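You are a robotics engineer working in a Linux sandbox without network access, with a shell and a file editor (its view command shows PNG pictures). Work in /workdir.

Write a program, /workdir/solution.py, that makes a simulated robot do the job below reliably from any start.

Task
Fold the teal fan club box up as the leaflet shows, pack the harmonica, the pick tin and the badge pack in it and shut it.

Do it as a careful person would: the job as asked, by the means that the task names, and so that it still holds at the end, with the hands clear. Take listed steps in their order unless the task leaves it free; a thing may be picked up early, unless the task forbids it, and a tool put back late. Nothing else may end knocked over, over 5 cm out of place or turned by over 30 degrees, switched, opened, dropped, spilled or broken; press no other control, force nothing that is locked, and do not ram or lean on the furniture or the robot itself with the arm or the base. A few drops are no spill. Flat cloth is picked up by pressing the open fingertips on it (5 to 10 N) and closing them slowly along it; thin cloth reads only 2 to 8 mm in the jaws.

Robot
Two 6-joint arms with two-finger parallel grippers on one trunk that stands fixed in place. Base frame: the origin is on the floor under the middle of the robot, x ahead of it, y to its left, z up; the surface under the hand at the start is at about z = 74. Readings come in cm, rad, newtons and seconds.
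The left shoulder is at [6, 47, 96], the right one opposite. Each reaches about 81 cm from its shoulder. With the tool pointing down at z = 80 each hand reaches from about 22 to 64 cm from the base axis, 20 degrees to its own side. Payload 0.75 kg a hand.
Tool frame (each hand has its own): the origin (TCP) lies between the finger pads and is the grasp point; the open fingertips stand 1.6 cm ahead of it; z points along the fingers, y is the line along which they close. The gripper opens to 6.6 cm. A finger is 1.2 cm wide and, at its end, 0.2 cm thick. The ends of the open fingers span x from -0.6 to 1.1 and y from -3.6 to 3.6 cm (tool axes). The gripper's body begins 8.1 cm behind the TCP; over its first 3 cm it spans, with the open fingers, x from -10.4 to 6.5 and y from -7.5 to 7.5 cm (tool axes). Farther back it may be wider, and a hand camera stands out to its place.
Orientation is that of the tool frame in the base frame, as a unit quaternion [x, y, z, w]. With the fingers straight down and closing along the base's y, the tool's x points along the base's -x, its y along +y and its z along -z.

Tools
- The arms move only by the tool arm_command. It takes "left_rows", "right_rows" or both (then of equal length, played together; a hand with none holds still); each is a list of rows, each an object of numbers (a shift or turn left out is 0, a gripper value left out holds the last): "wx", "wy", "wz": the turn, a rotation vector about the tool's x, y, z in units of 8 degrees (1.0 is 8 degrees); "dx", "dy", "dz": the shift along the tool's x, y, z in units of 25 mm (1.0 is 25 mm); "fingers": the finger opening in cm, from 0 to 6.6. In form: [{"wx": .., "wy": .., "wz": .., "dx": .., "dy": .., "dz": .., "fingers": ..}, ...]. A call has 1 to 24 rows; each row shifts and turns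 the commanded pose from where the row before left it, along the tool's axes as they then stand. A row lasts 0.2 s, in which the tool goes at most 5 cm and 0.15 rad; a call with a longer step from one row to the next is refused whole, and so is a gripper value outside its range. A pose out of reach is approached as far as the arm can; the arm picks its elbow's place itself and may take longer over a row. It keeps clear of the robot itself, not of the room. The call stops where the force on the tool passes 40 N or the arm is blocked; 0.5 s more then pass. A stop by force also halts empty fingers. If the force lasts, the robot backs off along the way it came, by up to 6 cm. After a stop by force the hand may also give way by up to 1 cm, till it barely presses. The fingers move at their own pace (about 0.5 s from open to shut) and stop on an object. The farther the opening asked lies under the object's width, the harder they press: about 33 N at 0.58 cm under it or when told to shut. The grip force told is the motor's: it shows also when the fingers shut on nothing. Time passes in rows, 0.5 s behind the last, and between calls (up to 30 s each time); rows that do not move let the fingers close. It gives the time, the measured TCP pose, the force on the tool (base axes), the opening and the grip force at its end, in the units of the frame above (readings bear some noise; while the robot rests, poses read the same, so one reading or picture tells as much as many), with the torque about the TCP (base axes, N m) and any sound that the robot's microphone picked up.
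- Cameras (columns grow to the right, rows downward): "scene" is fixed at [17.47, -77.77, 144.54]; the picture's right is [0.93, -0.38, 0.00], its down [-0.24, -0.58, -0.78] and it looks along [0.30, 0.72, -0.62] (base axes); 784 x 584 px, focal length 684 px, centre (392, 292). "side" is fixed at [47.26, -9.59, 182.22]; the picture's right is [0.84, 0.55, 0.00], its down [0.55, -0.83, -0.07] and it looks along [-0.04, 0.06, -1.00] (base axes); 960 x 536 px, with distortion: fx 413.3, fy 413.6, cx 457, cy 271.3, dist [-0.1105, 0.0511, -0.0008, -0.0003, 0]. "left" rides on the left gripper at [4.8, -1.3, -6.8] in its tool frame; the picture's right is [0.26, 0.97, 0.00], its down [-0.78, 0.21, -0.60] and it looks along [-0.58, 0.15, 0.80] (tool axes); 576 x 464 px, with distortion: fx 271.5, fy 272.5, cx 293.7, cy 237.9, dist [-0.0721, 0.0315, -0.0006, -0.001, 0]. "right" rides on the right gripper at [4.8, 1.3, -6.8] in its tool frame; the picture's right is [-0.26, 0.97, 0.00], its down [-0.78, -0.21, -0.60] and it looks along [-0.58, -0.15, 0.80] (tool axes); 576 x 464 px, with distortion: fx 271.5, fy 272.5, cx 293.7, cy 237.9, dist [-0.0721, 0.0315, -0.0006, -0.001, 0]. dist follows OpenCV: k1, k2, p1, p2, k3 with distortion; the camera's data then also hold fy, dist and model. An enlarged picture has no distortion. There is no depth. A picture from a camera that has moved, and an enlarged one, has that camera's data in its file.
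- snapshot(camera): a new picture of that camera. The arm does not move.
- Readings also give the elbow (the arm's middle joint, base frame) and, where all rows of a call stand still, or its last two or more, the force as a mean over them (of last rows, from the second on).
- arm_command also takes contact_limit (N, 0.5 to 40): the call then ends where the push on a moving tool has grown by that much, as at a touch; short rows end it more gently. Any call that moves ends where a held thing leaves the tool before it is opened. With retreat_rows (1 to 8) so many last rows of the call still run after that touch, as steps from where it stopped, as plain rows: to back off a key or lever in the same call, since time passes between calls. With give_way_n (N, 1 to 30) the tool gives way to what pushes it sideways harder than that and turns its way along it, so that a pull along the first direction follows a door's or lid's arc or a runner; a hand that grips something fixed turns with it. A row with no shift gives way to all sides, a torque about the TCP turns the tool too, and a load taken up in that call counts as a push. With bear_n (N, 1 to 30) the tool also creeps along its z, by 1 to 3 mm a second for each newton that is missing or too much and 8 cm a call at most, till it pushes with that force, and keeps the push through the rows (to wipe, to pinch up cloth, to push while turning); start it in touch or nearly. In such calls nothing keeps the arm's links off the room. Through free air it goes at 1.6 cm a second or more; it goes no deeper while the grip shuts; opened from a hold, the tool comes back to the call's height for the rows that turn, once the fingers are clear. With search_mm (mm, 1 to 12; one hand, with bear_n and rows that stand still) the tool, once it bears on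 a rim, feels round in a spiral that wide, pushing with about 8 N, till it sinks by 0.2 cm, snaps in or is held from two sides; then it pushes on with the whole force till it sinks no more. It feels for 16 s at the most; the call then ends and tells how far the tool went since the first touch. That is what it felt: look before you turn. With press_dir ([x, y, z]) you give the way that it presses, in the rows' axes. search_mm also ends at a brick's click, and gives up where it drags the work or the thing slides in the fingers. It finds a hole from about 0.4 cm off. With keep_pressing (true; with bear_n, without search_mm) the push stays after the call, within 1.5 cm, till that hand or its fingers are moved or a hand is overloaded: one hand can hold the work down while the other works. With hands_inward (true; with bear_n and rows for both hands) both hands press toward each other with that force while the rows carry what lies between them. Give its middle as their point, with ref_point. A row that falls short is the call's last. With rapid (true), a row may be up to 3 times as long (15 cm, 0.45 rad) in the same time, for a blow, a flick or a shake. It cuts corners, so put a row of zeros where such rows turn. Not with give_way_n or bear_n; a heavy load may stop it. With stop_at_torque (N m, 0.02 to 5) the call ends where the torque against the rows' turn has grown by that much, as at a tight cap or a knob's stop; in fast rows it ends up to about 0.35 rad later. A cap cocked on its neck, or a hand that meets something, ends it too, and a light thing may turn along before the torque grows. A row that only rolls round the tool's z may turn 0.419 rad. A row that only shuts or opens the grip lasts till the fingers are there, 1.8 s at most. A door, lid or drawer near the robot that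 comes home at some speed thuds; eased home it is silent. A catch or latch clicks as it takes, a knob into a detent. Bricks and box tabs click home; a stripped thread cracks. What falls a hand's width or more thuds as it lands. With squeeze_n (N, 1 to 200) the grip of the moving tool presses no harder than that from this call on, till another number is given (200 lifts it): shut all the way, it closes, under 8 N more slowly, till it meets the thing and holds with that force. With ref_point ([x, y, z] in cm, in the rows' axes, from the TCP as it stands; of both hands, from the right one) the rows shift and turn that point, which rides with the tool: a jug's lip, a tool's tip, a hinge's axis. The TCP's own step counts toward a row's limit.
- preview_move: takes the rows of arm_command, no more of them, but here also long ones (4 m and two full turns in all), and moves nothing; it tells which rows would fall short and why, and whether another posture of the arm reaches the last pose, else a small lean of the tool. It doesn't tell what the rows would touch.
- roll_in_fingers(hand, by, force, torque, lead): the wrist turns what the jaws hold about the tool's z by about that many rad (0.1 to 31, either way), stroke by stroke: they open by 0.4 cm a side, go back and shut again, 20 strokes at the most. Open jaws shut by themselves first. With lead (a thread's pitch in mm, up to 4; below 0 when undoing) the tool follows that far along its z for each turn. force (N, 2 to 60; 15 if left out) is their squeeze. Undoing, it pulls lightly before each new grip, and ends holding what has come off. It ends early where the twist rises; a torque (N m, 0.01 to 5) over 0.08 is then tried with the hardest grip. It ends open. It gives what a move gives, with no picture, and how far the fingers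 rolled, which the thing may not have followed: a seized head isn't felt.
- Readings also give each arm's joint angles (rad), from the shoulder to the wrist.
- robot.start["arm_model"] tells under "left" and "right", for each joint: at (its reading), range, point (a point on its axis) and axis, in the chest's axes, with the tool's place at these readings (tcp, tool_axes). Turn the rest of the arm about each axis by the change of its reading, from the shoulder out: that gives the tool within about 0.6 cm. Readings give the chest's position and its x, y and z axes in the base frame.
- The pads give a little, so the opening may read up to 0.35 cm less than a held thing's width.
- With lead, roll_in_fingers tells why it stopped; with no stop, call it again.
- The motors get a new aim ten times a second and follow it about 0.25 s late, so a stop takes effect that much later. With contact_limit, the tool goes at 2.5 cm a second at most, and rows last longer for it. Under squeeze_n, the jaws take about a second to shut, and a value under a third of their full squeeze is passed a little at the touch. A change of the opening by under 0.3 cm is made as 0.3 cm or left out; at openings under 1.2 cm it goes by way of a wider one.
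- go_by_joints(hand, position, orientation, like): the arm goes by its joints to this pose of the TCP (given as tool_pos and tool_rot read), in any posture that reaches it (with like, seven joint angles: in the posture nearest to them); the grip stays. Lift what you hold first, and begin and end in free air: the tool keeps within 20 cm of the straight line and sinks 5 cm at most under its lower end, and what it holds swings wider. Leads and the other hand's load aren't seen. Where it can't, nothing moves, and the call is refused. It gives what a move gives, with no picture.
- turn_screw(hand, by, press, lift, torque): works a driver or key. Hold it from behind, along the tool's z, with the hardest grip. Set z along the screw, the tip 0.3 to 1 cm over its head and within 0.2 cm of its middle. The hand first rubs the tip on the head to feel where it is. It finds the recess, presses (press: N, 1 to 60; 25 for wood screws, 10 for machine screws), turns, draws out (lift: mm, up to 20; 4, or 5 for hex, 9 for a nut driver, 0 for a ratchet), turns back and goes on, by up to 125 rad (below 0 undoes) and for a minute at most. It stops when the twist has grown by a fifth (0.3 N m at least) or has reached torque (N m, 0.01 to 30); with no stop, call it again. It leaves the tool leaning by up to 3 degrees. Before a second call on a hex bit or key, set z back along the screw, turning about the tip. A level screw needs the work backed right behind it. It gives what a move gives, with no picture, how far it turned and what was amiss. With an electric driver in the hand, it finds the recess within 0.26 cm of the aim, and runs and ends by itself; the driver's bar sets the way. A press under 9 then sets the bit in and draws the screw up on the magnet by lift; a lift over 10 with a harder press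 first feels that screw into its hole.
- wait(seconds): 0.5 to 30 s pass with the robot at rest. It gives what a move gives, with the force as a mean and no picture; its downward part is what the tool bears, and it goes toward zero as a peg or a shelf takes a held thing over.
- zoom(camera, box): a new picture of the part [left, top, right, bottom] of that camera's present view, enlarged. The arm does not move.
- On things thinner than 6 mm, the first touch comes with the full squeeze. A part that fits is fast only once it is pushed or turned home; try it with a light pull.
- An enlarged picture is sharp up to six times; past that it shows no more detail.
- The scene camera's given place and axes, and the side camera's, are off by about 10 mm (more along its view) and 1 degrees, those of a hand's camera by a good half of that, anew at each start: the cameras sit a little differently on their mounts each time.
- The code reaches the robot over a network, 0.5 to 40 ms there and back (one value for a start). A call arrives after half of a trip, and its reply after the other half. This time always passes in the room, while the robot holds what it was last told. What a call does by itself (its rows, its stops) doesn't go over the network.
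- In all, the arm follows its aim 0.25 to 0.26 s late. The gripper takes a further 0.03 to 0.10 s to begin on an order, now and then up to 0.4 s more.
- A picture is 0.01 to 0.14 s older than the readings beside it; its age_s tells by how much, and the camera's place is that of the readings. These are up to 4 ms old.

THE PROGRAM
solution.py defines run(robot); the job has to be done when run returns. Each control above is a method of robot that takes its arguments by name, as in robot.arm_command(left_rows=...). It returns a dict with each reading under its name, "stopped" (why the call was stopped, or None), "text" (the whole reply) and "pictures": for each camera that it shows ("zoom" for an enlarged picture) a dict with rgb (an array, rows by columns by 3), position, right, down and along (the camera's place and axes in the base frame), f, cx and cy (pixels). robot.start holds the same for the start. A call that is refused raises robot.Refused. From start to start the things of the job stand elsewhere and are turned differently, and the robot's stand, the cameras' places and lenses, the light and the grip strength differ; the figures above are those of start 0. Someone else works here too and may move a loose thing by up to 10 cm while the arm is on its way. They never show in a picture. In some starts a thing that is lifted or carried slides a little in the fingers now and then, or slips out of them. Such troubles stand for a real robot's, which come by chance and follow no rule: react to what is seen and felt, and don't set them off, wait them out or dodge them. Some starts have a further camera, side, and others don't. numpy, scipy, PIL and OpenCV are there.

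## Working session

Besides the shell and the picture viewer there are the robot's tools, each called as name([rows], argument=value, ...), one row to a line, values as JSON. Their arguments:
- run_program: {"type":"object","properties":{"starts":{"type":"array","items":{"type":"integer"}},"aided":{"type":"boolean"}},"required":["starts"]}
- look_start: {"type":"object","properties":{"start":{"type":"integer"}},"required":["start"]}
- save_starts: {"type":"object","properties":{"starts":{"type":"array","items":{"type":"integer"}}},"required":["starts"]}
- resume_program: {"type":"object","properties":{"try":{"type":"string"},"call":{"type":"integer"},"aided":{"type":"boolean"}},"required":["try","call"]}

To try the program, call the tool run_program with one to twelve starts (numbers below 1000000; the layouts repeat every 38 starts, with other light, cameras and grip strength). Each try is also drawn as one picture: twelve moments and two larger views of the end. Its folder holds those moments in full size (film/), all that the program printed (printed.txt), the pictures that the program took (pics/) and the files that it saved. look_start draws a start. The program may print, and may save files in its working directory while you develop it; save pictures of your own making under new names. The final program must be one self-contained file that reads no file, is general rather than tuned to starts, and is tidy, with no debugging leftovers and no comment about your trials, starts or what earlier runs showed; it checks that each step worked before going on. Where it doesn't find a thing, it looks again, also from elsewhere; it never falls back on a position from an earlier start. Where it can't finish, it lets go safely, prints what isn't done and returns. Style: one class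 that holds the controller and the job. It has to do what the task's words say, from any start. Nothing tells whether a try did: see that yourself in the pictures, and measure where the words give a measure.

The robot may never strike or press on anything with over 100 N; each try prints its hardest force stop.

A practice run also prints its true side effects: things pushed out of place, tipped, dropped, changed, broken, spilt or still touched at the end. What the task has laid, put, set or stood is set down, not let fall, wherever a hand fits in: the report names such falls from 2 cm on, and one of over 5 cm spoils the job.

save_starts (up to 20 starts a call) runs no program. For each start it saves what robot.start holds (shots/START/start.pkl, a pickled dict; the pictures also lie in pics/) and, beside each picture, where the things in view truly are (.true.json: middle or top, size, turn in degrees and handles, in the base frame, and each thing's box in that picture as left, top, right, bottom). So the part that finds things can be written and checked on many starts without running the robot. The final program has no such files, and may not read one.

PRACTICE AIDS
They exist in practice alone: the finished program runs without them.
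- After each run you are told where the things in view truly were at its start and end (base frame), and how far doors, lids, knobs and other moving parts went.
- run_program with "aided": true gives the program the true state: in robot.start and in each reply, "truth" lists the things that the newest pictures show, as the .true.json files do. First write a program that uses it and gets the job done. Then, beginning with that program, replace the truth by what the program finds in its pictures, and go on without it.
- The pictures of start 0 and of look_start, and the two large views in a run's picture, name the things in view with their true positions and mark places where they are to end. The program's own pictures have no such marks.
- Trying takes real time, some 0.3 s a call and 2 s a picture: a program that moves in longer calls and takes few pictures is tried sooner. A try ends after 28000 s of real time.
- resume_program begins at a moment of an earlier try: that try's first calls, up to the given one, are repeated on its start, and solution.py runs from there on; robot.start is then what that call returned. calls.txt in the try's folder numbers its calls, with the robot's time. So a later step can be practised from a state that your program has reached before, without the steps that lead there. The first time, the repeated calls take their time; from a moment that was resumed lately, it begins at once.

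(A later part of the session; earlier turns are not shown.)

View /workdir/runs/002_start0/pics/001_zoom.png

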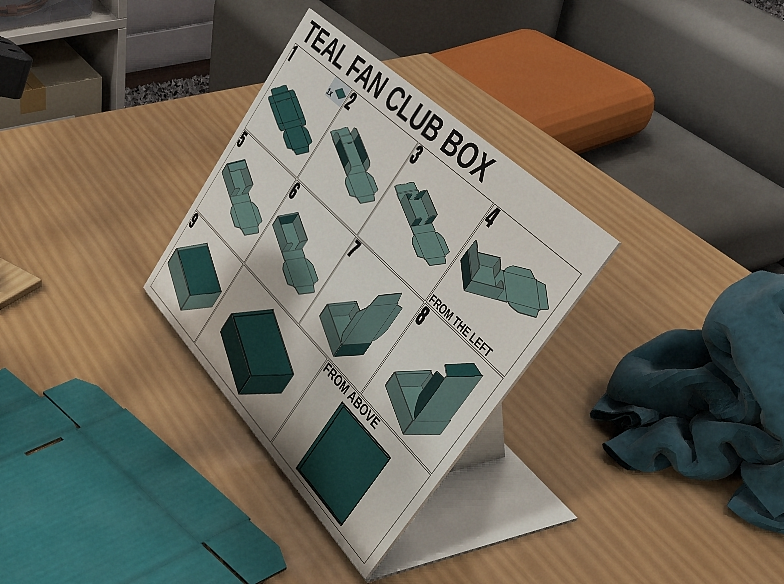

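View /workdir/runs/002_start0/pics/006_zoom.png

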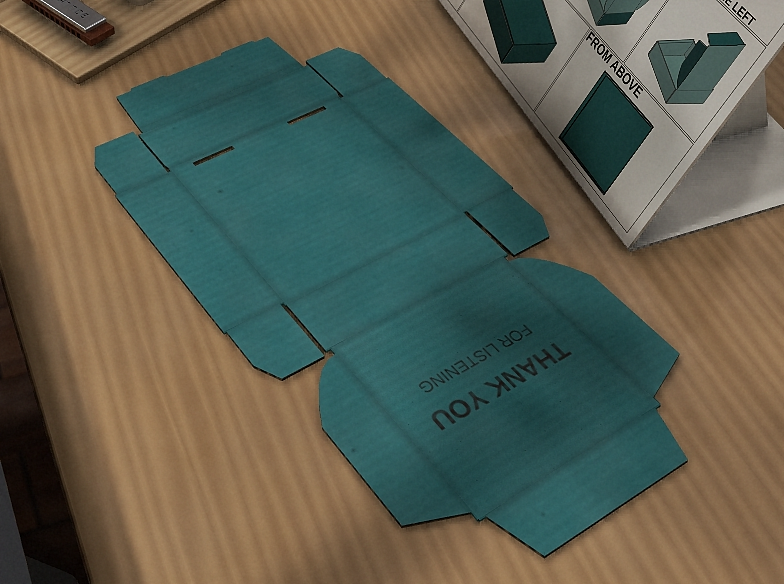

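View /workdir/runs/002_start0/pics/007_zoom.png

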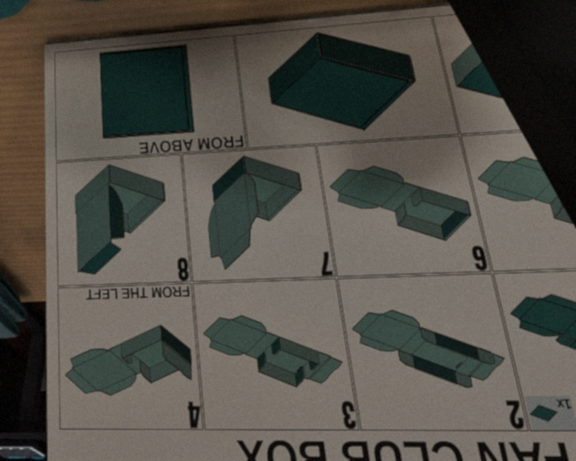

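View /workdir/runs/002_start0/pics/010_zoom.png

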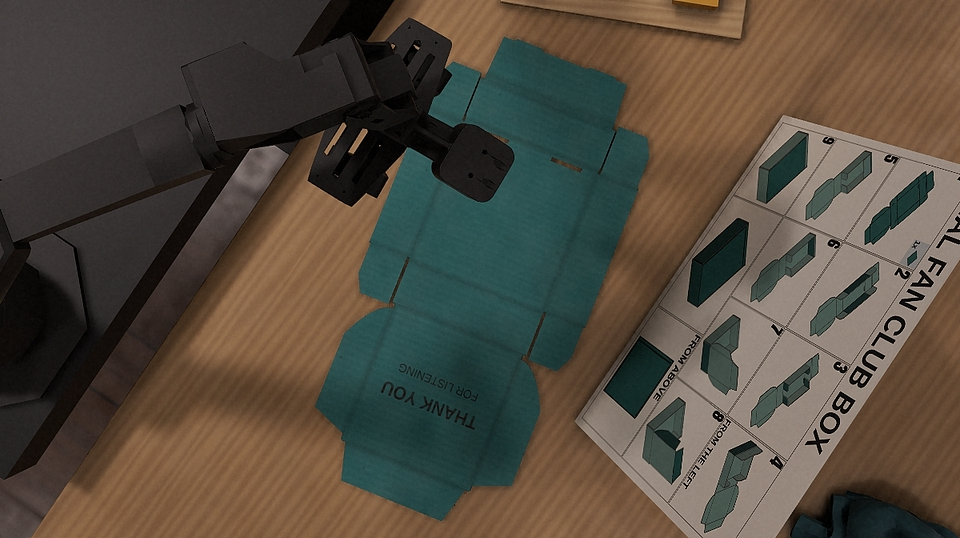

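```bash
cd /workdir; cat > /tmp/m.py <<'E'
import pickle,json,glob,numpy as np
from PIL import Image,ImageDraw
ims=[]
for s in range(20):
    d=pickle.load(open(f'shots/{s}/start.pkl','rb'))
    t={}
    for f in glob.glob(f'shots/{s}/pics/*.true.json'):
        j=json.load(open(f))
        if s==0 and 'scene' in f: print(json.dumps(j)[:1500])
        for o in (j if isinstance(j,list) else j.get('things',j)):
            t[o['name']]=o
    b=t['teal fan club box']
    print(s,list(d['pictures']),'box',b['centre'],b['size'],b['yaw'],'|',[(k,t[k]['centre'],t[k]['size'],t[k]['yaw']) for k in('harmonica','pick tin','badge pack','picking board') if k in t], [k for k in t if not k.startswith('teal') and k not in('harmonica','pick tin','badge pack','picking board')])
    im=Image.fromarray(d['pictures']['scene']['rgb']).resize((490,365));ImageDraw.Draw(im).text((5,5),str(s),fill='yellow');ims.append(im)
for k in range(2):
    W=Image.new('RGB',(490*4,365*3))
    for i,im in enumerate(ims[k*12:k*12+12]):W.paste(im,(490*(i%4),365*(i//4)))
    W.save(f'/tmp/m{k}.png')
E
python3 /tmp/m.py
```

```text
{"time_s": 0.0, "things": [{"name": "teal fan club box", "centre": [45.3, -9.6, 74.2], "size": [16.3, 17.3, 0.3], "yaw": -168.0, "tilt": 0, "foot_top_z": [74.0, 74.3], "box": [300, 299, 452, 408]}, {"name": "harmonica", "centre": [32.6, 18.8, 75.8], "size": [10.2, 2.7, 1.9], "yaw": -66.0, "tilt": 0, "foot_top_z": [74.9, 76.8], "box": [224, 241, 273, 274]}, {"name": "teal fan club box inside", "top": [45.4, -9.8, 74.3], "size": [13.6, 13.6], "yaw": -168.0}, {"name": "pick tin", "centre": [39.9, 22.1, 75.8], "size": [6.2, 4.6, 1.9], "yaw": -66.0, "tilt": 0, "foot_top_z": [74.9, 76.8], "box": [264, 224, 302, 253]}, {"name": "badge pack", "centre": [48.6, 26.0, 75.9], "size": [8.5, 5.0, 2.0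], "yaw": -66.0, "tilt": 0, "foot_top_z": [74.9, 76.9], "box": [297, 200, 347, 235]}, {"name": "teal fan club box right side", "centre": [34.9, -11.8, 74.2], "moves": "turns", "axis": [-0.2, 0.98, 0.0], "pivot": [37.4, -11.3, 74.2], "now": -0.0, "shut_open": [90.0, 0.0], "box": [273, 338, 359, 422]}, {"name": "teal fan club box right front ear", "centre": [32.6, -0.8, 74.2], "handles": [[32.6, 1.5, 74.2]], "moves": "turns", "axis": [0.98, 0.2, 0.0], "pivot": [33.1, -3.7, 74.2], "now": -0.0, "shut_open": [90.0, 0.0], "box": [262, 318, 300, 350]}, {"name": "teal fan club box front wall", "centre": [43.1, 1.3, 74.2], "moves": "turns", "axis": [0.98, 0.2, 0.0], "pivot": [43.6, -1.1, 74.2], "now": -0.0, "shut_open": [90.0, 0.0], "box": [285, 283, 387, 337]}, {"name": "teal fan club box right back ea
0 ['scene', 'right', 'left', 'side'] box [45.3, -9.6, 74.2] [16.3, 17.3, 0.3] -168.0 | [('harmonica', [32.6, 18.8, 75.8], [10.2, 2.7, 1.9], -66.0), ('pick tin', [39.9, 22.1, 75.8], [6.2, 4.6, 1.9], -66.0), ('badge pack', [48.6, 26.0, 75.9], [8.5, 5.0, 2.0], -66.0), ('picking board', [41.3, 22.7, 74.4], [14.0, 28.0, 0.9], -66.0)] []
1 ['scene', 'right', 'left', 'side'] box [48.3, -11.3, 74.1] [16.3, 17.3, 0.3] -178.0 | [('harmonica', [40.1, 33.4, 75.8], [10.2, 2.7, 1.9], -152.0), ('pick tin', [43.8, 26.3, 75.8], [6.2, 4.6, 1.9], -152.0), ('badge pack', [48.2, 17.9, 75.9], [8.5, 5.0, 2.0], -152.0), ('picking board', [44.5, 25.0, 74.4], [14.0, 28.0, 0.9], -152.0)] []
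2 ['scene', 'right', 'left', 'side'] box [39.8, -9.8, 74.1] [16.3, 17.3, 0.3] 174.0 | [('harmonica', [49.1, 19.6, 75.8], [10.2, 2.7, 1.9], 95.0), ('pick tin', [41.1, 18.8, 75.8], [6.2, 4.6, 1.9], 95.0), ('badge pack', [31.6, 18.0, 75.9], [8.5, 5.0, 2.0], 95.0), ('picking board', [39.6, 18.7, 74.4], [14.0, 28.0, 0.9], 95.0)] []
3 ['scene', 'right', 'left', 'side'] box [46.5, -24.8, 74.1] [16.3, 17.3, 0.3] -156.0 | [('harmonica', [38.6, 9.6, 75.8], [10.2, 2.7, 1.9], -75.0), ('pick tin', [46.3, 11.6, 75.8], [6.2, 4.6, 1.9], -75.0), ('badge pack', [55.5, 14.0, 75.9], [8.5, 5.0, 2.0], -75.0), ('picking board', [47.8, 12.0, 74.4], [14.0, 28.0, 0.9], -75.0)] []
4 ['scene', 'right', 'left', 'side'] box [49.1, -17.7, 74.1] [16.3, 17.3, 0.3] -178.0 | [('harmonica', [44.0, 15.0, 75.8], [10.2, 2.7, 1.9], -41.0), ('pick tin', [49.3, 21.0, 75.8], [6.2, 4.6, 1.9], -41.0), ('badge pack', [55.6, 28.1, 75.9], [8.5, 5.0, 2.0], -41.0), ('picking board', [50.3, 22.1, 74.4], [14.0, 28.0, 0.9], -41.0)] []
5 ['scene', 'right', 'left', 'side'] box [33.6, -16.9, 74.1] [16.3, 17.3, 0.3] 161.0 | [('harmonica', [46.6, 25.9, 75.8], [10.2, 2.7, 1.9], 132.0), ('pick tin', [40.7, 20.5, 75.8], [6.2, 4.6, 1.9], 132.0), ('badge pack', [33.7, 14.1, 75.9], [8.5, 5.0, 2.0], 132.0), ('picking board', [39.6, 19.5, 74.4], [14.0, 28.0, 0.9], 132.0)] []
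6 ['scene', 'right', 'left', 'side'] box [43.2, -16.3, 74.2] [16.3, 17.3, 0.3] 153.0 | [('harmonica', [55.7, 34.0, 75.8], [10.2, 2.7, 1.9], -175.0), ('pick tin', [56.5, 26.0, 75.8], [6.2, 4.6, 1.9], -175.0), ('badge pack', [57.4, 16.6, 75.9], [8.5, 5.0, 2.0], -175.0)] []
7 ['scene', 'right', 'left', 'side'] box [42.6, -13.0, 74.2] [16.3, 17.3, 0.3] 134.0 | [('harmonica', [36.6, 14.3, 75.8], [10.2, 2.7, 1.9], -95.0), ('pick tin', [44.5, 13.5, 75.8], [6.2, 4.6, 1.9], -95.0), ('badge pack', [54.0, 12.7, 75.9], [8.5, 5.0, 2.0], -95.0)] []
8 ['scene', 'right', 'left', 'side'] box [39.6, -1.5, 74.1] [16.3, 17.3, 0.3] -148.0 | [('harmonica', [41.7, 33.3, 75.8], [10.2, 2.7, 1.9], -108.0), ('pick tin', [49.3, 30.9, 75.8], [6.2, 4.6, 1.9], -108.0), ('badge pack', [58.4, 28.1, 75.9], [8.5, 5.0, 2.0], -108.0)] []
9 ['scene', 'right', 'left', 'side'] box [41.8, -7.4, 74.2] [16.3, 17.3, 0.3] 179.0 | [('harmonica', [47.4, 23.5, 75.8], [10.2, 2.7, 1.9], 39.0), ('pick tin', [42.3, 29.7, 75.8], [6.2, 4.6, 1.9], 39.0), ('badge pack', [36.3, 37.0, 75.9], [8.5, 5.0, 2.0], 39.0)] []
10 ['scene', 'right', 'left', 'side'] box [44.3, -13.4, 74.1] [16.3, 17.3, 0.3] 152.0 | [('harmonica', [51.1, 35.7, 75.8], [10.2, 2.7, 1.9], -174.0), ('pick tin', [51.9, 27.7, 75.8], [6.2, 4.6, 1.9], -174.0), ('badge pack', [52.9, 18.3, 75.9], [8.5, 5.0, 2.0], -174.0), ('picking board', [52.0, 26.3, 74.4], [14.0, 28.0, 0.9], -174.0)] []
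11 ['scene', 'right', 'left', 'side'] box [32.3, -11.8, 74.2] [16.3, 17.3, 0.3] -152.0 | [('harmonica', [50.6, 18.6, 75.8], [10.2, 2.7, 1.9], 72.0), ('pick tin', [43.0, 21.0, 75.8], [6.2, 4.6, 1.9], 72.0), ('badge pack', [33.9, 23.9, 75.9], [8.5, 5.0, 2.0], 72.0), ('picking board', [41.5, 21.4, 74.4], [14.0, 28.0, 0.9], 72.0)] []
12 ['scene', 'right', 'left', 'side'] box [48.5, -21.3, 74.2] [16.3, 17.3, 0.3] 158.0 | [('harmonica', [40.3, 20.1, 75.8], [10.2, 2.7, 1.9], -94.0), ('pick tin', [48.3, 19.5, 75.8], [6.2, 4.6, 1.9], -94.0), ('badge pack', [57.7, 18.8, 75.9], [8.5, 5.0, 2.0], -94.0)] []
13 ['scene', 'right', 'left', 'side'] box [39.1, -14.5, 74.1] [16.3, 17.3, 0.3] 155.0 | [('harmonica', [36.2, 26.4, 75.8], [10.2, 2.7, 1.9], -110.0), ('pick tin', [43.8, 23.7, 75.8], [6.2, 4.6, 1.9], -110.0), ('badge pack', [52.7, 20.5, 75.9], [8.5, 5.0, 2.0], -110.0), ('picking board', [45.2, 23.2, 74.4], [14.0, 28.0, 0.9], -110.0)] []
14 ['scene', 'right', 'left', 'side'] box [44.7, -20.3, 74.1] [16.3, 17.3, 0.3] 168.0 | [('harmonica', [32.1, 10.8, 75.8], [10.2, 2.7, 1.9], -56.0), ('pick tin', [38.7, 15.3, 75.8], [6.2, 4.6, 1.9], -56.0), ('badge pack', [46.6, 20.6, 75.9], [8.5, 5.0, 2.0], -56.0), ('picking board', [40.0, 16.1, 74.4], [14.0, 28.0, 0.9], -56.0)] []
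15 ['scene', 'right', 'left', 'side'] box [44.1, -10.5, 74.1] [16.3, 17.3, 0.3] 149.0 | [('harmonica', [41.1, 21.7, 75.8], [10.2, 2.7, 1.9], -98.0), ('pick tin', [49.0, 20.6, 75.8], [6.2, 4.6, 1.9], -98.0), ('badge pack', [58.5, 19.4, 75.9], [8.5, 5.0, 2.0], -98.0)] []
16 ['scene', 'right', 'left', 'side'] box [41.9, -24.0, 74.1] [16.3, 17.3, 0.3] 161.0 | [('harmonica', [41.1, 24.7, 75.8], [10.2, 2.7, 1.9], 171.0), ('pick tin', [39.8, 16.8, 75.8], [6.2, 4.6, 1.9], 171.0), ('badge pack', [38.2, 7.5, 75.9], [8.5, 5.0, 2.0], 171.0), ('picking board', [39.5, 15.4, 74.4], [14.0, 28.0, 0.9], 171.0)] []
17 ['scene', 'right', 'left', 'side'] box [42.7, -3.0, 74.1] [16.3, 17.3, 0.3] 164.0 | [('harmonica', [30.0, 39.9, 75.8], [10.2, 2.7, 1.9], -119.0), ('pick tin', [37.0, 36.0, 75.8], [6.2, 4.6, 1.9], -119.0), ('badge pack', [45.3, 31.5, 75.9], [8.5, 5.0, 2.0], -119.0), ('picking board', [38.3, 35.3, 74.4], [14.0, 28.0, 0.9], -119.0)] []
18 ['scene', 'right', 'left', 'side'] box [35.0, -10.2, 74.1] [16.3, 17.3, 0.3] -178.0 | [('harmonica', [46.8, 38.4, 75.8], [10.2, 2.7, 1.9], 146.0), ('pick tin', [42.3, 31.7, 75.8], [6.2, 4.6, 1.9], 146.0), ('badge pack', [37.0, 23.9, 75.9], [8.5, 5.0, 2.0], 146.0), ('picking board', [41.5, 30.5, 74.4], [14.0, 28.0, 0.9], 146.0)] []
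19 ['scene', 'right', 'left', 'side'] box [45.5, -11.3, 74.1] [16.3, 17.3, 0.3] 162.0 | [('harmonica', [38.2, 37.1, 75.8], [10.2, 2.7, 1.9], -146.0), ('pick tin', [42.6, 30.5, 75.8], [6.2, 4.6, 1.9], -146.0), ('badge pack', [47.9, 22.6, 75.9], [8.5, 5.0, 2.0], -146.0), ('picking board', [43.5, 29.2, 74.4], [14.0, 28.0, 0.9], -146.0)] []
```

View /tmp/m0.png

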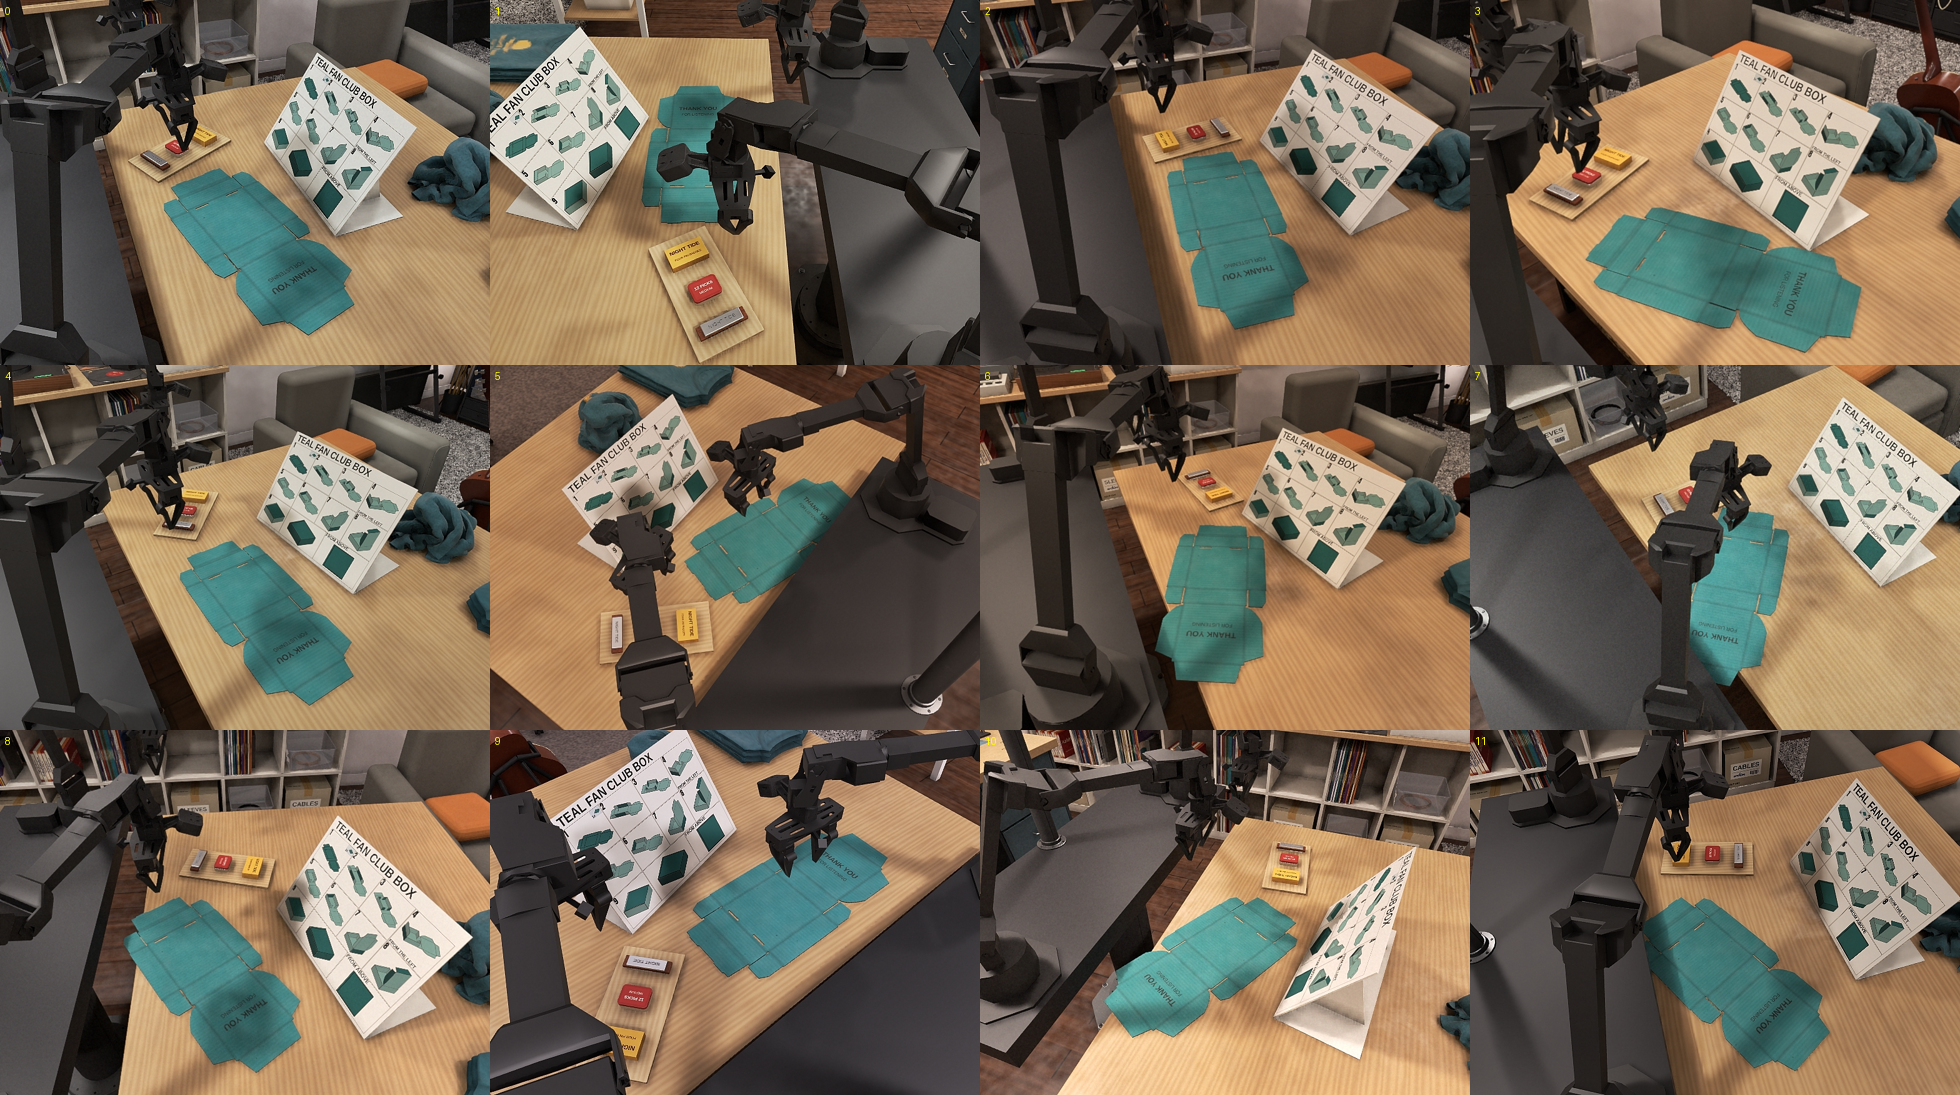

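```bash
cd /workdir; cat > solution.py <<'E'
import numpy as np
from PIL import Image
def run(robot):
    ims=[]
    for y in (110,205,300):
        row=[]
        for x in (370,500):
            r=robot.zoom(camera='scene',box=[x,y,x+130,y+97])
            row.append(r['pictures']['zoom']['rgb'])
        ims.append(np.hstack(row))
    Image.fromarray(np.vstack(ims)).save('leaf.png')
E
```

```text
(no output)
```

run_program(starts=[3])

```text
start 3: the program ran to its end; ended at 0 s after 6 calls; force stops 0; side effects: none; picture: runs/003_start3/film.png
truly, at the start (base frame, cm): teal fan club box middle [46.5, -24.8, 74.1], turned -156.0 degrees; harmonica middle [38.6, 9.6, 75.8], turned -75.0 degrees; teal fan club box inside top [46.5, -25.0, 74.3], turned -156.0 degrees; pick tin middle [46.3, 11.6, 75.8], turned -75.0 degrees; badge pack middle [55.5, 14.0, 75.9], turned -75.0 degrees; teal fan club box right front ear middle [32.2, -18.8, 74.1], turned to -0.0 degrees (shut 90.0, open 0.0); teal fan club box inner wall middle [39.6, -9.4, 74.1], turned to 0.0 degrees (shut 90.0, open 0.0); teal fan club box wall top middle [40.8, -12.0, 74.1], turned to -0.0 degrees (shut 90.0, open 0.0); teal fan club box front wall middle [41.9, -14.6, 74.1], turned to -0.0 degrees (shut 90.0, open 0.0); picking board middle [47.8, 12.0, 74.4], turned -75.0 degrees; teal fan club box right side middle [36.7, -29.1, 74.1], turned to -0.0 degrees (shut 90.0, open 0.0); teal fan club box left front ear middle [51.6, -10.2, 74.1], turned to -0.0 degrees (shut 90.0, open 0.0); teal fan club box left side middle [56.2, -20.5, 74.1], turned to -0.0 degrees (shut 90.0, open 0.0); teal fan club box right back ear middle [41.2, -39.3, 74.1], turned to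 0.0 degrees (shut 90.0, open 0.0); teal fan club box back wall middle [51.0, -35.0, 74.1], turned to -0.0 degrees (shut 90.0, open 0.0); teal fan club box left back ear middle [60.7, -30.7, 74.1], turned to 0.0 degrees (shut 90.0, open 0.0)
truly, at the end (base frame, cm): teal fan club box middle [46.5, -24.8, 74.1], turned -156.0 degrees; harmonica middle [38.6, 9.6, 75.8], turned -75.0 degrees; teal fan club box inside top [46.5, -25.0, 74.3], turned -156.0 degrees; pick tin middle [46.3, 11.6, 75.8], turned -75.0 degrees; badge pack middle [55.5, 14.0, 75.9], turned -75.0 degrees; teal fan club box right front ear middle [32.2, -18.8, 74.1], turned to -0.0 degrees (shut 90.0, open 0.0); teal fan club box inner wall middle [39.6, -9.4, 74.1], turned to 0.0 degrees (shut 90.0, open 0.0); teal fan club box wall top middle [40.8, -12.0, 74.1], turned to -0.0 degrees (shut 90.0, open 0.0); teal fan club box front wall middle [41.9, -14.6, 74.1], turned to -0.0 degrees (shut 90.0, open 0.0); picking board middle [47.8, 12.0, 74.4], turned -75.0 degrees; teal fan club box right side middle [36.7, -29.1, 74.1], turned to -0.0 degrees (shut 90.0, open 0.0); teal fan club box left front ear middle [51.6, -10.2, 74.1], turned to -0.0 degrees (shut 90.0, open 0.0); teal fan club box left side middle [56.2, -20.5, 74.1], turned to -0.0 degrees (shut 90.0, open 0.0); teal fan club box right back ear middle [41.2, -39.3, 74.1], turned to 0.0 degrees (shut 90.0, open 0.0); teal fan club box back wall middle [51.0, -35.0, 74.1], turned to -0.0 degrees (shut 90.0, open 0.0); teal fan club box left back ear middle [60.7, -30.7, 74.1], turned to 0.0 degrees (shut 90.0, open 0.0)
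truly, parts that move: teal fan club box right front ear turns from 90 (shut) to 0 (open) degrees: -0 at the start, -0 to -0 on the way, -0 at the end; teal fan club box inner wall turns from 90 (shut) to 0 (open) degrees: 0 at the start, 0 to 0 on the way, 0 at the end; teal fan club box wall top turns from 90 (shut) to 0 (open) degrees: -0 at the start, -0 to -0 on the way, -0 at the end; teal fan club box front wall turns from 90 (shut) to 0 (open) degrees: -0 at the start, -0 to -0 on the way, -0 at the end; teal fan club box right side turns from 90 (shut) to 0 (open) degrees: -0 at the start, -0 to -0 on the way, -0 at the end; teal fan club box left front ear turns from 90 (shut) to 0 (open) degrees: -0 at the start, -0 to -0 on the way, -0 at the end; teal fan club box left side turns from 90 (shut) to 0 (open) degrees: -0 at the start, -0 to -0 on the way, -0 at the end; teal fan club box right back ear turns from 90 (shut) to 0 (open) degrees: 0 at the start, 0 to 0 on the way, 0 at the end
```

```bash
cd /workdir; ls runs/003_start3
```

```text
calls.txt
film
film.png
leaf.png
pics
printed.txt
solution.py
```

View /workdir/runs/003_start3/leaf.png

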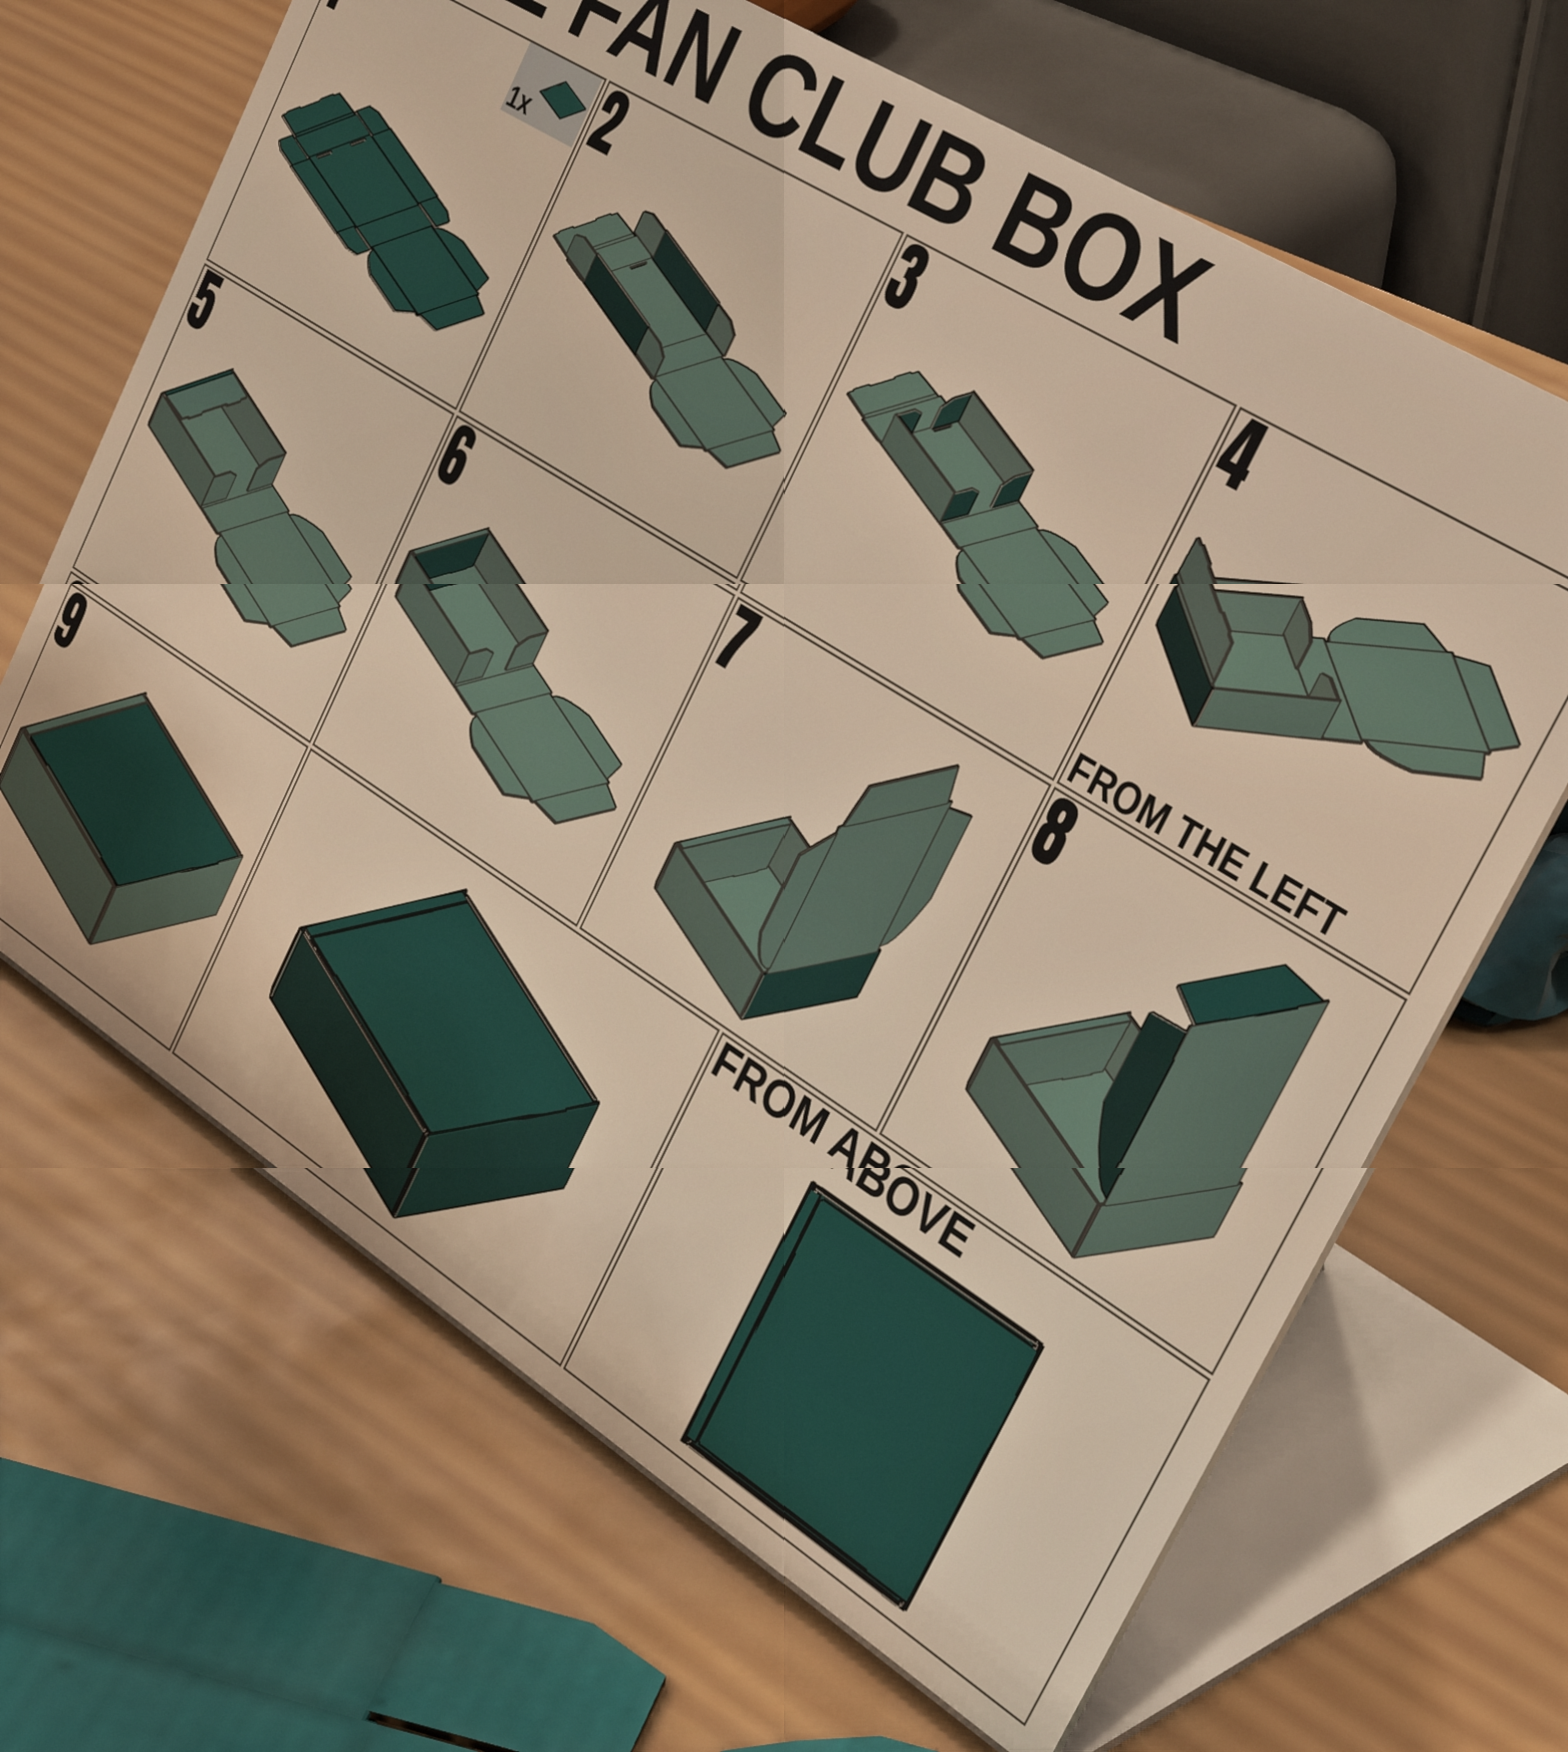

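```bash
cd /workdir; cat > /tmp/g.py <<'E'
import pickle,json,glob,numpy as np,collections
acc=collections.defaultdict(lambda:collections.defaultdict(list))
for s in range(20):
    t={}
    for f in glob.glob(f'shots/{s}/pics/*.true.json'):
        for o in json.load(open(f))['things']: t[o['name']]=o
    b=t['teal fan club box'];th=np.radians(b['yaw']+180);R=np.array([[np.cos(th),np.sin(th),0],[-np.sin(th),np.cos(th),0],[0,0,1]]);c=np.array(b['centre'])
    for n,o in t.items():
        if 'pivot' in o:
            for k in('centre','pivot'):acc[n][k].append(R@(np.array(o[k])-c))
            acc[n]['axis'].append(R@np.array(o['axis']))
            if 'handles' in o: acc[n]['handle'].append(R@(np.array(o['handles'][0])-c))
    d=pickle.load(open(f'shots/{s}/start.pkl','rb'))
    print(s,d['left_tool_pos'],d['right_tool_pos'],d['chest position'],d['arm_model']['left']['point'][1],d['arm_model']['right']['point'][1],b['foot_top_z'],d['pictures']['scene']['position'],d['pictures']['scene']['f'],d['pictures']['scene']['rgb'].shape,d['pictures']['side']['position'],d['pictures']['left']['f'],d['pictures']['left']['rgb'].shape)
np.set_printoptions(precision=2,suppress=True)
for n in acc: print(n[18:],len(acc[n]['axis']),{k:np.mean(v,0) for k,v in acc[n].items()})
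print({k:v for k,v in d['pictures']['left'].items() if k!='rgb'})
E
python3 /tmp/g.py
```

```text
0 [30.37, 18.16, 107.77] [33.94, -9.03, 100.09] [-0.02, -0.01, 96.0] [6.0, 47.0, 0.0] [6.0, -47.0, 0.0] [74.0, 74.3] [ 17.47 -77.77 144.54] 684.4 (584, 784, 3) [ 47.26  -9.59 182.22] 271.5 (464, 576, 3)
1 [37.96, 24.29, 99.63] [27.22, -9.46, 106.15] [-0.01, -0.0, 95.99] [6.0, 47.0, 0.0] [6.0, -47.0, 0.0] [74.0, 74.3] [ 38.67  67.43 156.37] 684.0 (584, 784, 3) [ 17.93 -22.52 181.66] 271.5 (464, 576, 3)
2 [30.65, 17.63, 106.87] [27.71, -7.92, 105.02] [-0.01, -0.0, 96.0] [6.0, 47.0, 0.0] [6.0, -47.0, 0.0] [74.0, 74.3] [ 17.33 -74.53 141.45] 589.5 (584, 784, 3) [ 12.8  -50.1  200.93] 271.5 (464, 576, 3)
3 [33.68, 10.49, 102.29] [32.33, -14.19, 101.35] [-0.01, 0.02, 96.0] [6.0, 47.0, 0.0] [6.0, -47.0, 0.0] [74.0, 74.3] [  0.52 -81.15 148.26] 802.3 (584, 784, 3) [ 19.04 -12.54 181.52] 271.5 (464, 576, 3)
4 [46.83, 31.91, 99.86] [32.61, -13.37, 100.95] [0.0, -0.0, 96.0] [6.0, 47.0, 0.0] [6.0, -47.0, 0.0] [74.0, 74.3] [ 15.42 -77.02 145.2 ] 592.2 (584, 784, 3) [ 22.91   5.86 178.66] 271.5 (464, 576, 3)
5 [37.15, 18.92, 101.25] [33.12, -12.06, 98.99] [0.01, -0.01, 96.0] [6.0, 47.0, 0.0] [6.0, -47.0, 0.0] [74.0, 74.3] [ -5.69  52.11 191.  ] 802.3 (584, 784, 3) [ 63.45 -14.93 174.32] 271.5 (464, 576, 3)
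6 [31.3, 16.48, 104.4] [34.12, -8.89, 102.47] [0.0, -0.01, 96.01] [6.0, 47.0, 0.0] [6.0, -47.0, 0.0] [74.0, 74.3] [ 17.11 -81.44 139.94] 538.6 (584, 784, 3) [ 21.49 -17.01 181.  ] 271.5 (464, 576, 3)
7 [33.33, 11.6, 103.78] [39.18, -14.0, 94.89] [0.01, 0.01, 96.01] [6.0, 47.0, 0.0] [6.0, -47.0, 0.0] [74.0, 74.3] [ -3.91 -78.13 180.63] 802.3 (584, 784, 3) [ 29.28 -25.17 174.88] 271.5 (464, 576, 3)
8 [33.73, 36.07, 106.26] [35.21, -0.86, 98.22] [0.01, -0.01, 95.99] [6.0, 47.0, 0.0] [6.0, -47.0, 0.0] [74.0, 74.3] [ 47.69 -64.12 150.  ] 597.2 (584, 784, 3) [ 66.95  16.74 175.95] 271.5 (464, 576, 3)
9 [37.78, 35.19, 108.06] [34.55, -6.52, 96.93] [-0.01, -0.01, 96.0] [6.0, 47.0, 0.0] [6.0, -47.0, 0.0] [74.0, 74.3] [ -4.9   41.12 158.03] 734.0 (584, 784, 3) [ 22.96 -10.49 179.32] 271.5 (464, 576, 3)
10 [37.38, 18.56, 100.29] [34.16, -8.57, 98.95] [-0.01, 0.02, 96.0] [6.0, 47.0, 0.0] [6.0, -47.0, 0.0] [74.0, 74.3] [ 63.03 -74.42 145.39] 568.1 (584, 784, 3) [  6.9  125.78 189.67] 271.5 (464, 576, 3)
11 [33.74, 24.62, 103.99] [28.53, -3.97, 106.77] [-0.0, -0.02, 96.02] [6.0, 47.0, 0.0] [6.0, -47.0, 0.0] [74.0, 74.3] [ 22.47 -62.31 160.64] 621.6 (584, 784, 3) [ -7.78 -26.77 205.81] 271.5 (464, 576, 3)
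12 [27.42, 9.06, 107.74] [36.54, -20.11, 98.87] [0.0, -0.01, 96.0] [6.0, 47.0, 0.0] [6.0, -47.0, 0.0] [74.0, 74.3] [ 30.95 -91.09 133.9 ] 580.8 (584, 784, 3) [ 11.61 -49.81 205.19] 271.5 (464, 576, 3)
13 [36.17, 20.83, 103.8] [33.57, -10.81, 101.54] [0.01, 0.02, 95.99] [6.0, 47.0, 0.0] [6.0, -47.0, 0.0] [74.0, 74.3] [ 21.2  -80.64 139.36] 571.0 (584, 784, 3) [ 76.33 -11.8  208.51] 271.5 (464, 576, 3)
14 [37.76, 17.79, 99.33] [26.46, -11.58, 106.94] [0.0, 0.01, 96.01] [6.0, 47.0, 0.0] [6.0, -47.0, 0.0] [74.0, 74.3] [  4.59 -64.62 158.61] 568.3 (584, 784, 3) [ 64.74 -27.87 174.32] 271.5 (464, 576, 3)
15 [31.05, 16.88, 105.82] [33.82, -9.69, 97.32] [-0.0, -0.01, 95.98] [6.0, 47.0, 0.0] [6.0, -47.0, 0.0] [74.0, 74.3] [ 19.46 -78.2  134.  ] 603.6 (584, 784, 3) [ 12.58 -42.78 202.62] 271.5 (464, 576, 3)
16 [27.9, 7.44, 107.66] [36.01, -21.06, 105.03] [0.0, 0.01, 95.99] [6.0, 47.0, 0.0] [6.0, -47.0, 0.0] [74.0, 74.3] [  8.2  -81.62 145.06] 539.1 (584, 784, 3) [ 51.37 -33.22 178.84] 271.5 (464, 576, 3)
17 [31.78, 37.9, 103.26] [28.69, 1.51, 94.59] [0.0, -0.01, 95.99] [6.0, 47.0, 0.0] [6.0, -47.0, 0.0] [74.0, 74.3] [ 16.65 -64.96 148.43] 589.0 (584, 784, 3) [ 43.42  -2.01 182.19] 271.5 (464, 576, 3)
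18 [41.81, 31.96, 107.02] [34.88, -5.13, 98.94] [0.0, -0.0, 96.0] [6.0, 47.0, 0.0] [6.0, -47.0, 0.0] [74.0, 74.3] [ 29.02 -78.85 138.81] 544.6 (584, 784, 3) [ 65.67  -3.95 178.11] 271.5 (464, 576, 3)
19 [43.83, 25.32, 99.36] [33.84, -9.63, 97.39] [0.01, 0.0, 96.0] [6.0, 47.0, 0.0] [6.0, -47.0, 0.0] [74.0, 74.3] [-37.56  36.24 182.27] 802.3 (584, 784, 3) [ 27.52 -16.   181.22] 271.5 (464, 576, 3)
right side 20 {'centre': array([-10.67,   0.02,   0.  ]), 'pivot': array([-8.16,  0.  ,  0.  ]), 'axis': array([0., 1., 0.])}
right front ear 20 {'centre': array([-10.63,  11.27,   0.  ]), 'pivot': array([-10.7 ,   8.34,   0.  ]), 'axis': array([ 1., -0.,  0.]), 'handle': array([-10.19,  13.54,   0.  ])}
front wall 20 {'centre': array([ 0.02, 11.16,  0.  ]), 'pivot': array([0.02, 8.66, 0.  ]), 'axis': array([ 1., -0.,  0.])}
right back ear 20 {'centre': array([-10.69, -11.09,   0.  ]), 'pivot': array([-10.77,  -8.3 ,   0.  ]), 'axis': array([-1.,  0.,  0.]), 'handle': array([-10.27, -13.24,   0.  ])}
wall top 20 {'centre': array([ 0.04, 14.01,  0.  ]), 'pivot': array([ 0.02, 13.65,  0.  ]), 'axis': array([ 1., -0.,  0.])}
inner wall 20 {'centre': array([ 0.04, 16.8 ,  0.  ]), 'pivot': array([ 0.03, 14.32,  0.  ]), 'axis': array([ 1., -0.,  0.]), 'handle': array([ 0.03, 18.46,  0.  ])}
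back wall 20 {'centre': array([ -0.04, -11.19,   0.  ]), 'pivot': array([-0.04, -8.67,  0.  ]), 'axis': array([-1.,  0.,  0.])}
left side 20 {'centre': array([10.65, -0.04,  0.  ]), 'pivot': array([ 8.14, -0.02,  0.  ]), 'axis': array([-0., -1.,  0.])}
left front ear 15 {'centre': array([10.65, 11.24,  0.  ]), 'pivot': array([10.73,  8.31,  0.  ]), 'axis': array([ 1., -0.,  0.]), 'handle': array([ 9.65, 13.51,  0.  ])}
right lid wing 12 {'centre': array([ -9.74, -22.13,  -0.03]), 'pivot': array([ -7.79, -21.81,  -0.03]), 'axis': array([0., 1., 0.]), 'handle': array([-11.19, -23.27,  -0.03])}
left back ear 12 {'centre': array([ 10.59, -11.17,   0.  ]), 'pivot': array([10.69, -8.36,  0.  ]), 'axis': array([-1.,  0.,  0.]), 'handle': array([  9.58, -13.3 ,   0.  ])}
lid 7 {'centre': array([ -0.12, -21.82,  -0.03]), 'pivot': array([ -0.09, -13.67,  -0.03]), 'axis': array([-1.  ,  0.01,  0.  ])}
{'position': array([ 39.12,  24.02, 106.15]), 'right': array([-0.25,  0.97,  0.01]), 'down': array([0.78, 0.2 , 0.59]), 'along': array([ 0.57,  0.16, -0.81]), 'f': 271.5, 'cx': 293.7, 'cy': 237.9, 'fy': 272.5, 'dist': array([-0.07,  0.03, -0.  , -0.  ,  0.  ]), 'model': 'radial', 'age_s': 0.028}
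```

```bash
cd /workdir; mkdir -p dev; cat > /tmp/r.py <<'E'
import json,numpy as np,cv2
def rect(p,c,yaw,z=74.3,S=22,U=(-16,16),V=(-38,22)):
    j=json.load(open(p+'.json'));im=cv2.imread(p+'.png')
    th=np.radians(yaw+180);eu=np.array([np.cos(th),np.sin(th),0]);ev=np.array([-np.sin(th),np.cos(th),0])
    vv,uu=np.meshgrid(np.arange(V[0],V[1],1/S),np.arange(U[0],U[1],1/S))
    P=np.array([c[0],c[1],z])+uu[...,None]*eu+vv[...,None]*ev-np.array(j['position'])
    x=P@np.array(j['right'])/(P@np.array(j['along']));y=P@np.array(j['down'])/(P@np.array(j['along']))
    o=cv2.remap(im,(x*j['f']+j['cx']).astype('f4'),(y*j['f']+j['cy']).astype('f4'),cv2.INTER_CUBIC)
    o=np.clip(o*1.6,0,255).astype('u1')
    for u in range(U[0],U[1],2):
        cv2.line(o,(0,(u-U[0])*S),(12,(u-U[0])*S),(255,255,255));cv2.putText(o,str(u),(14,(u-U[0])*S+4),0,.4,(255,255,255))
    for v in range(V[0],V[1],2):
        cv2.line(o,((v-V[0])*S,0),((v-V[0])*S,12),(255,255,255));cv2.putText(o,str(v),((v-V[0])*S-8,24),0,.4,(255,255,255))
    return o
a=rect('runs/002_start0/pics/006_zoom',(45.3,-9.6),-168);b=rect('runs/002_start0/pics/010_zoom',(45.3,-9.6),-168)
cv2.imwrite('/tmp/r.png',np.vstack([a,b]))
E
python3 /tmp/r.py
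```

```text
(no output)
```

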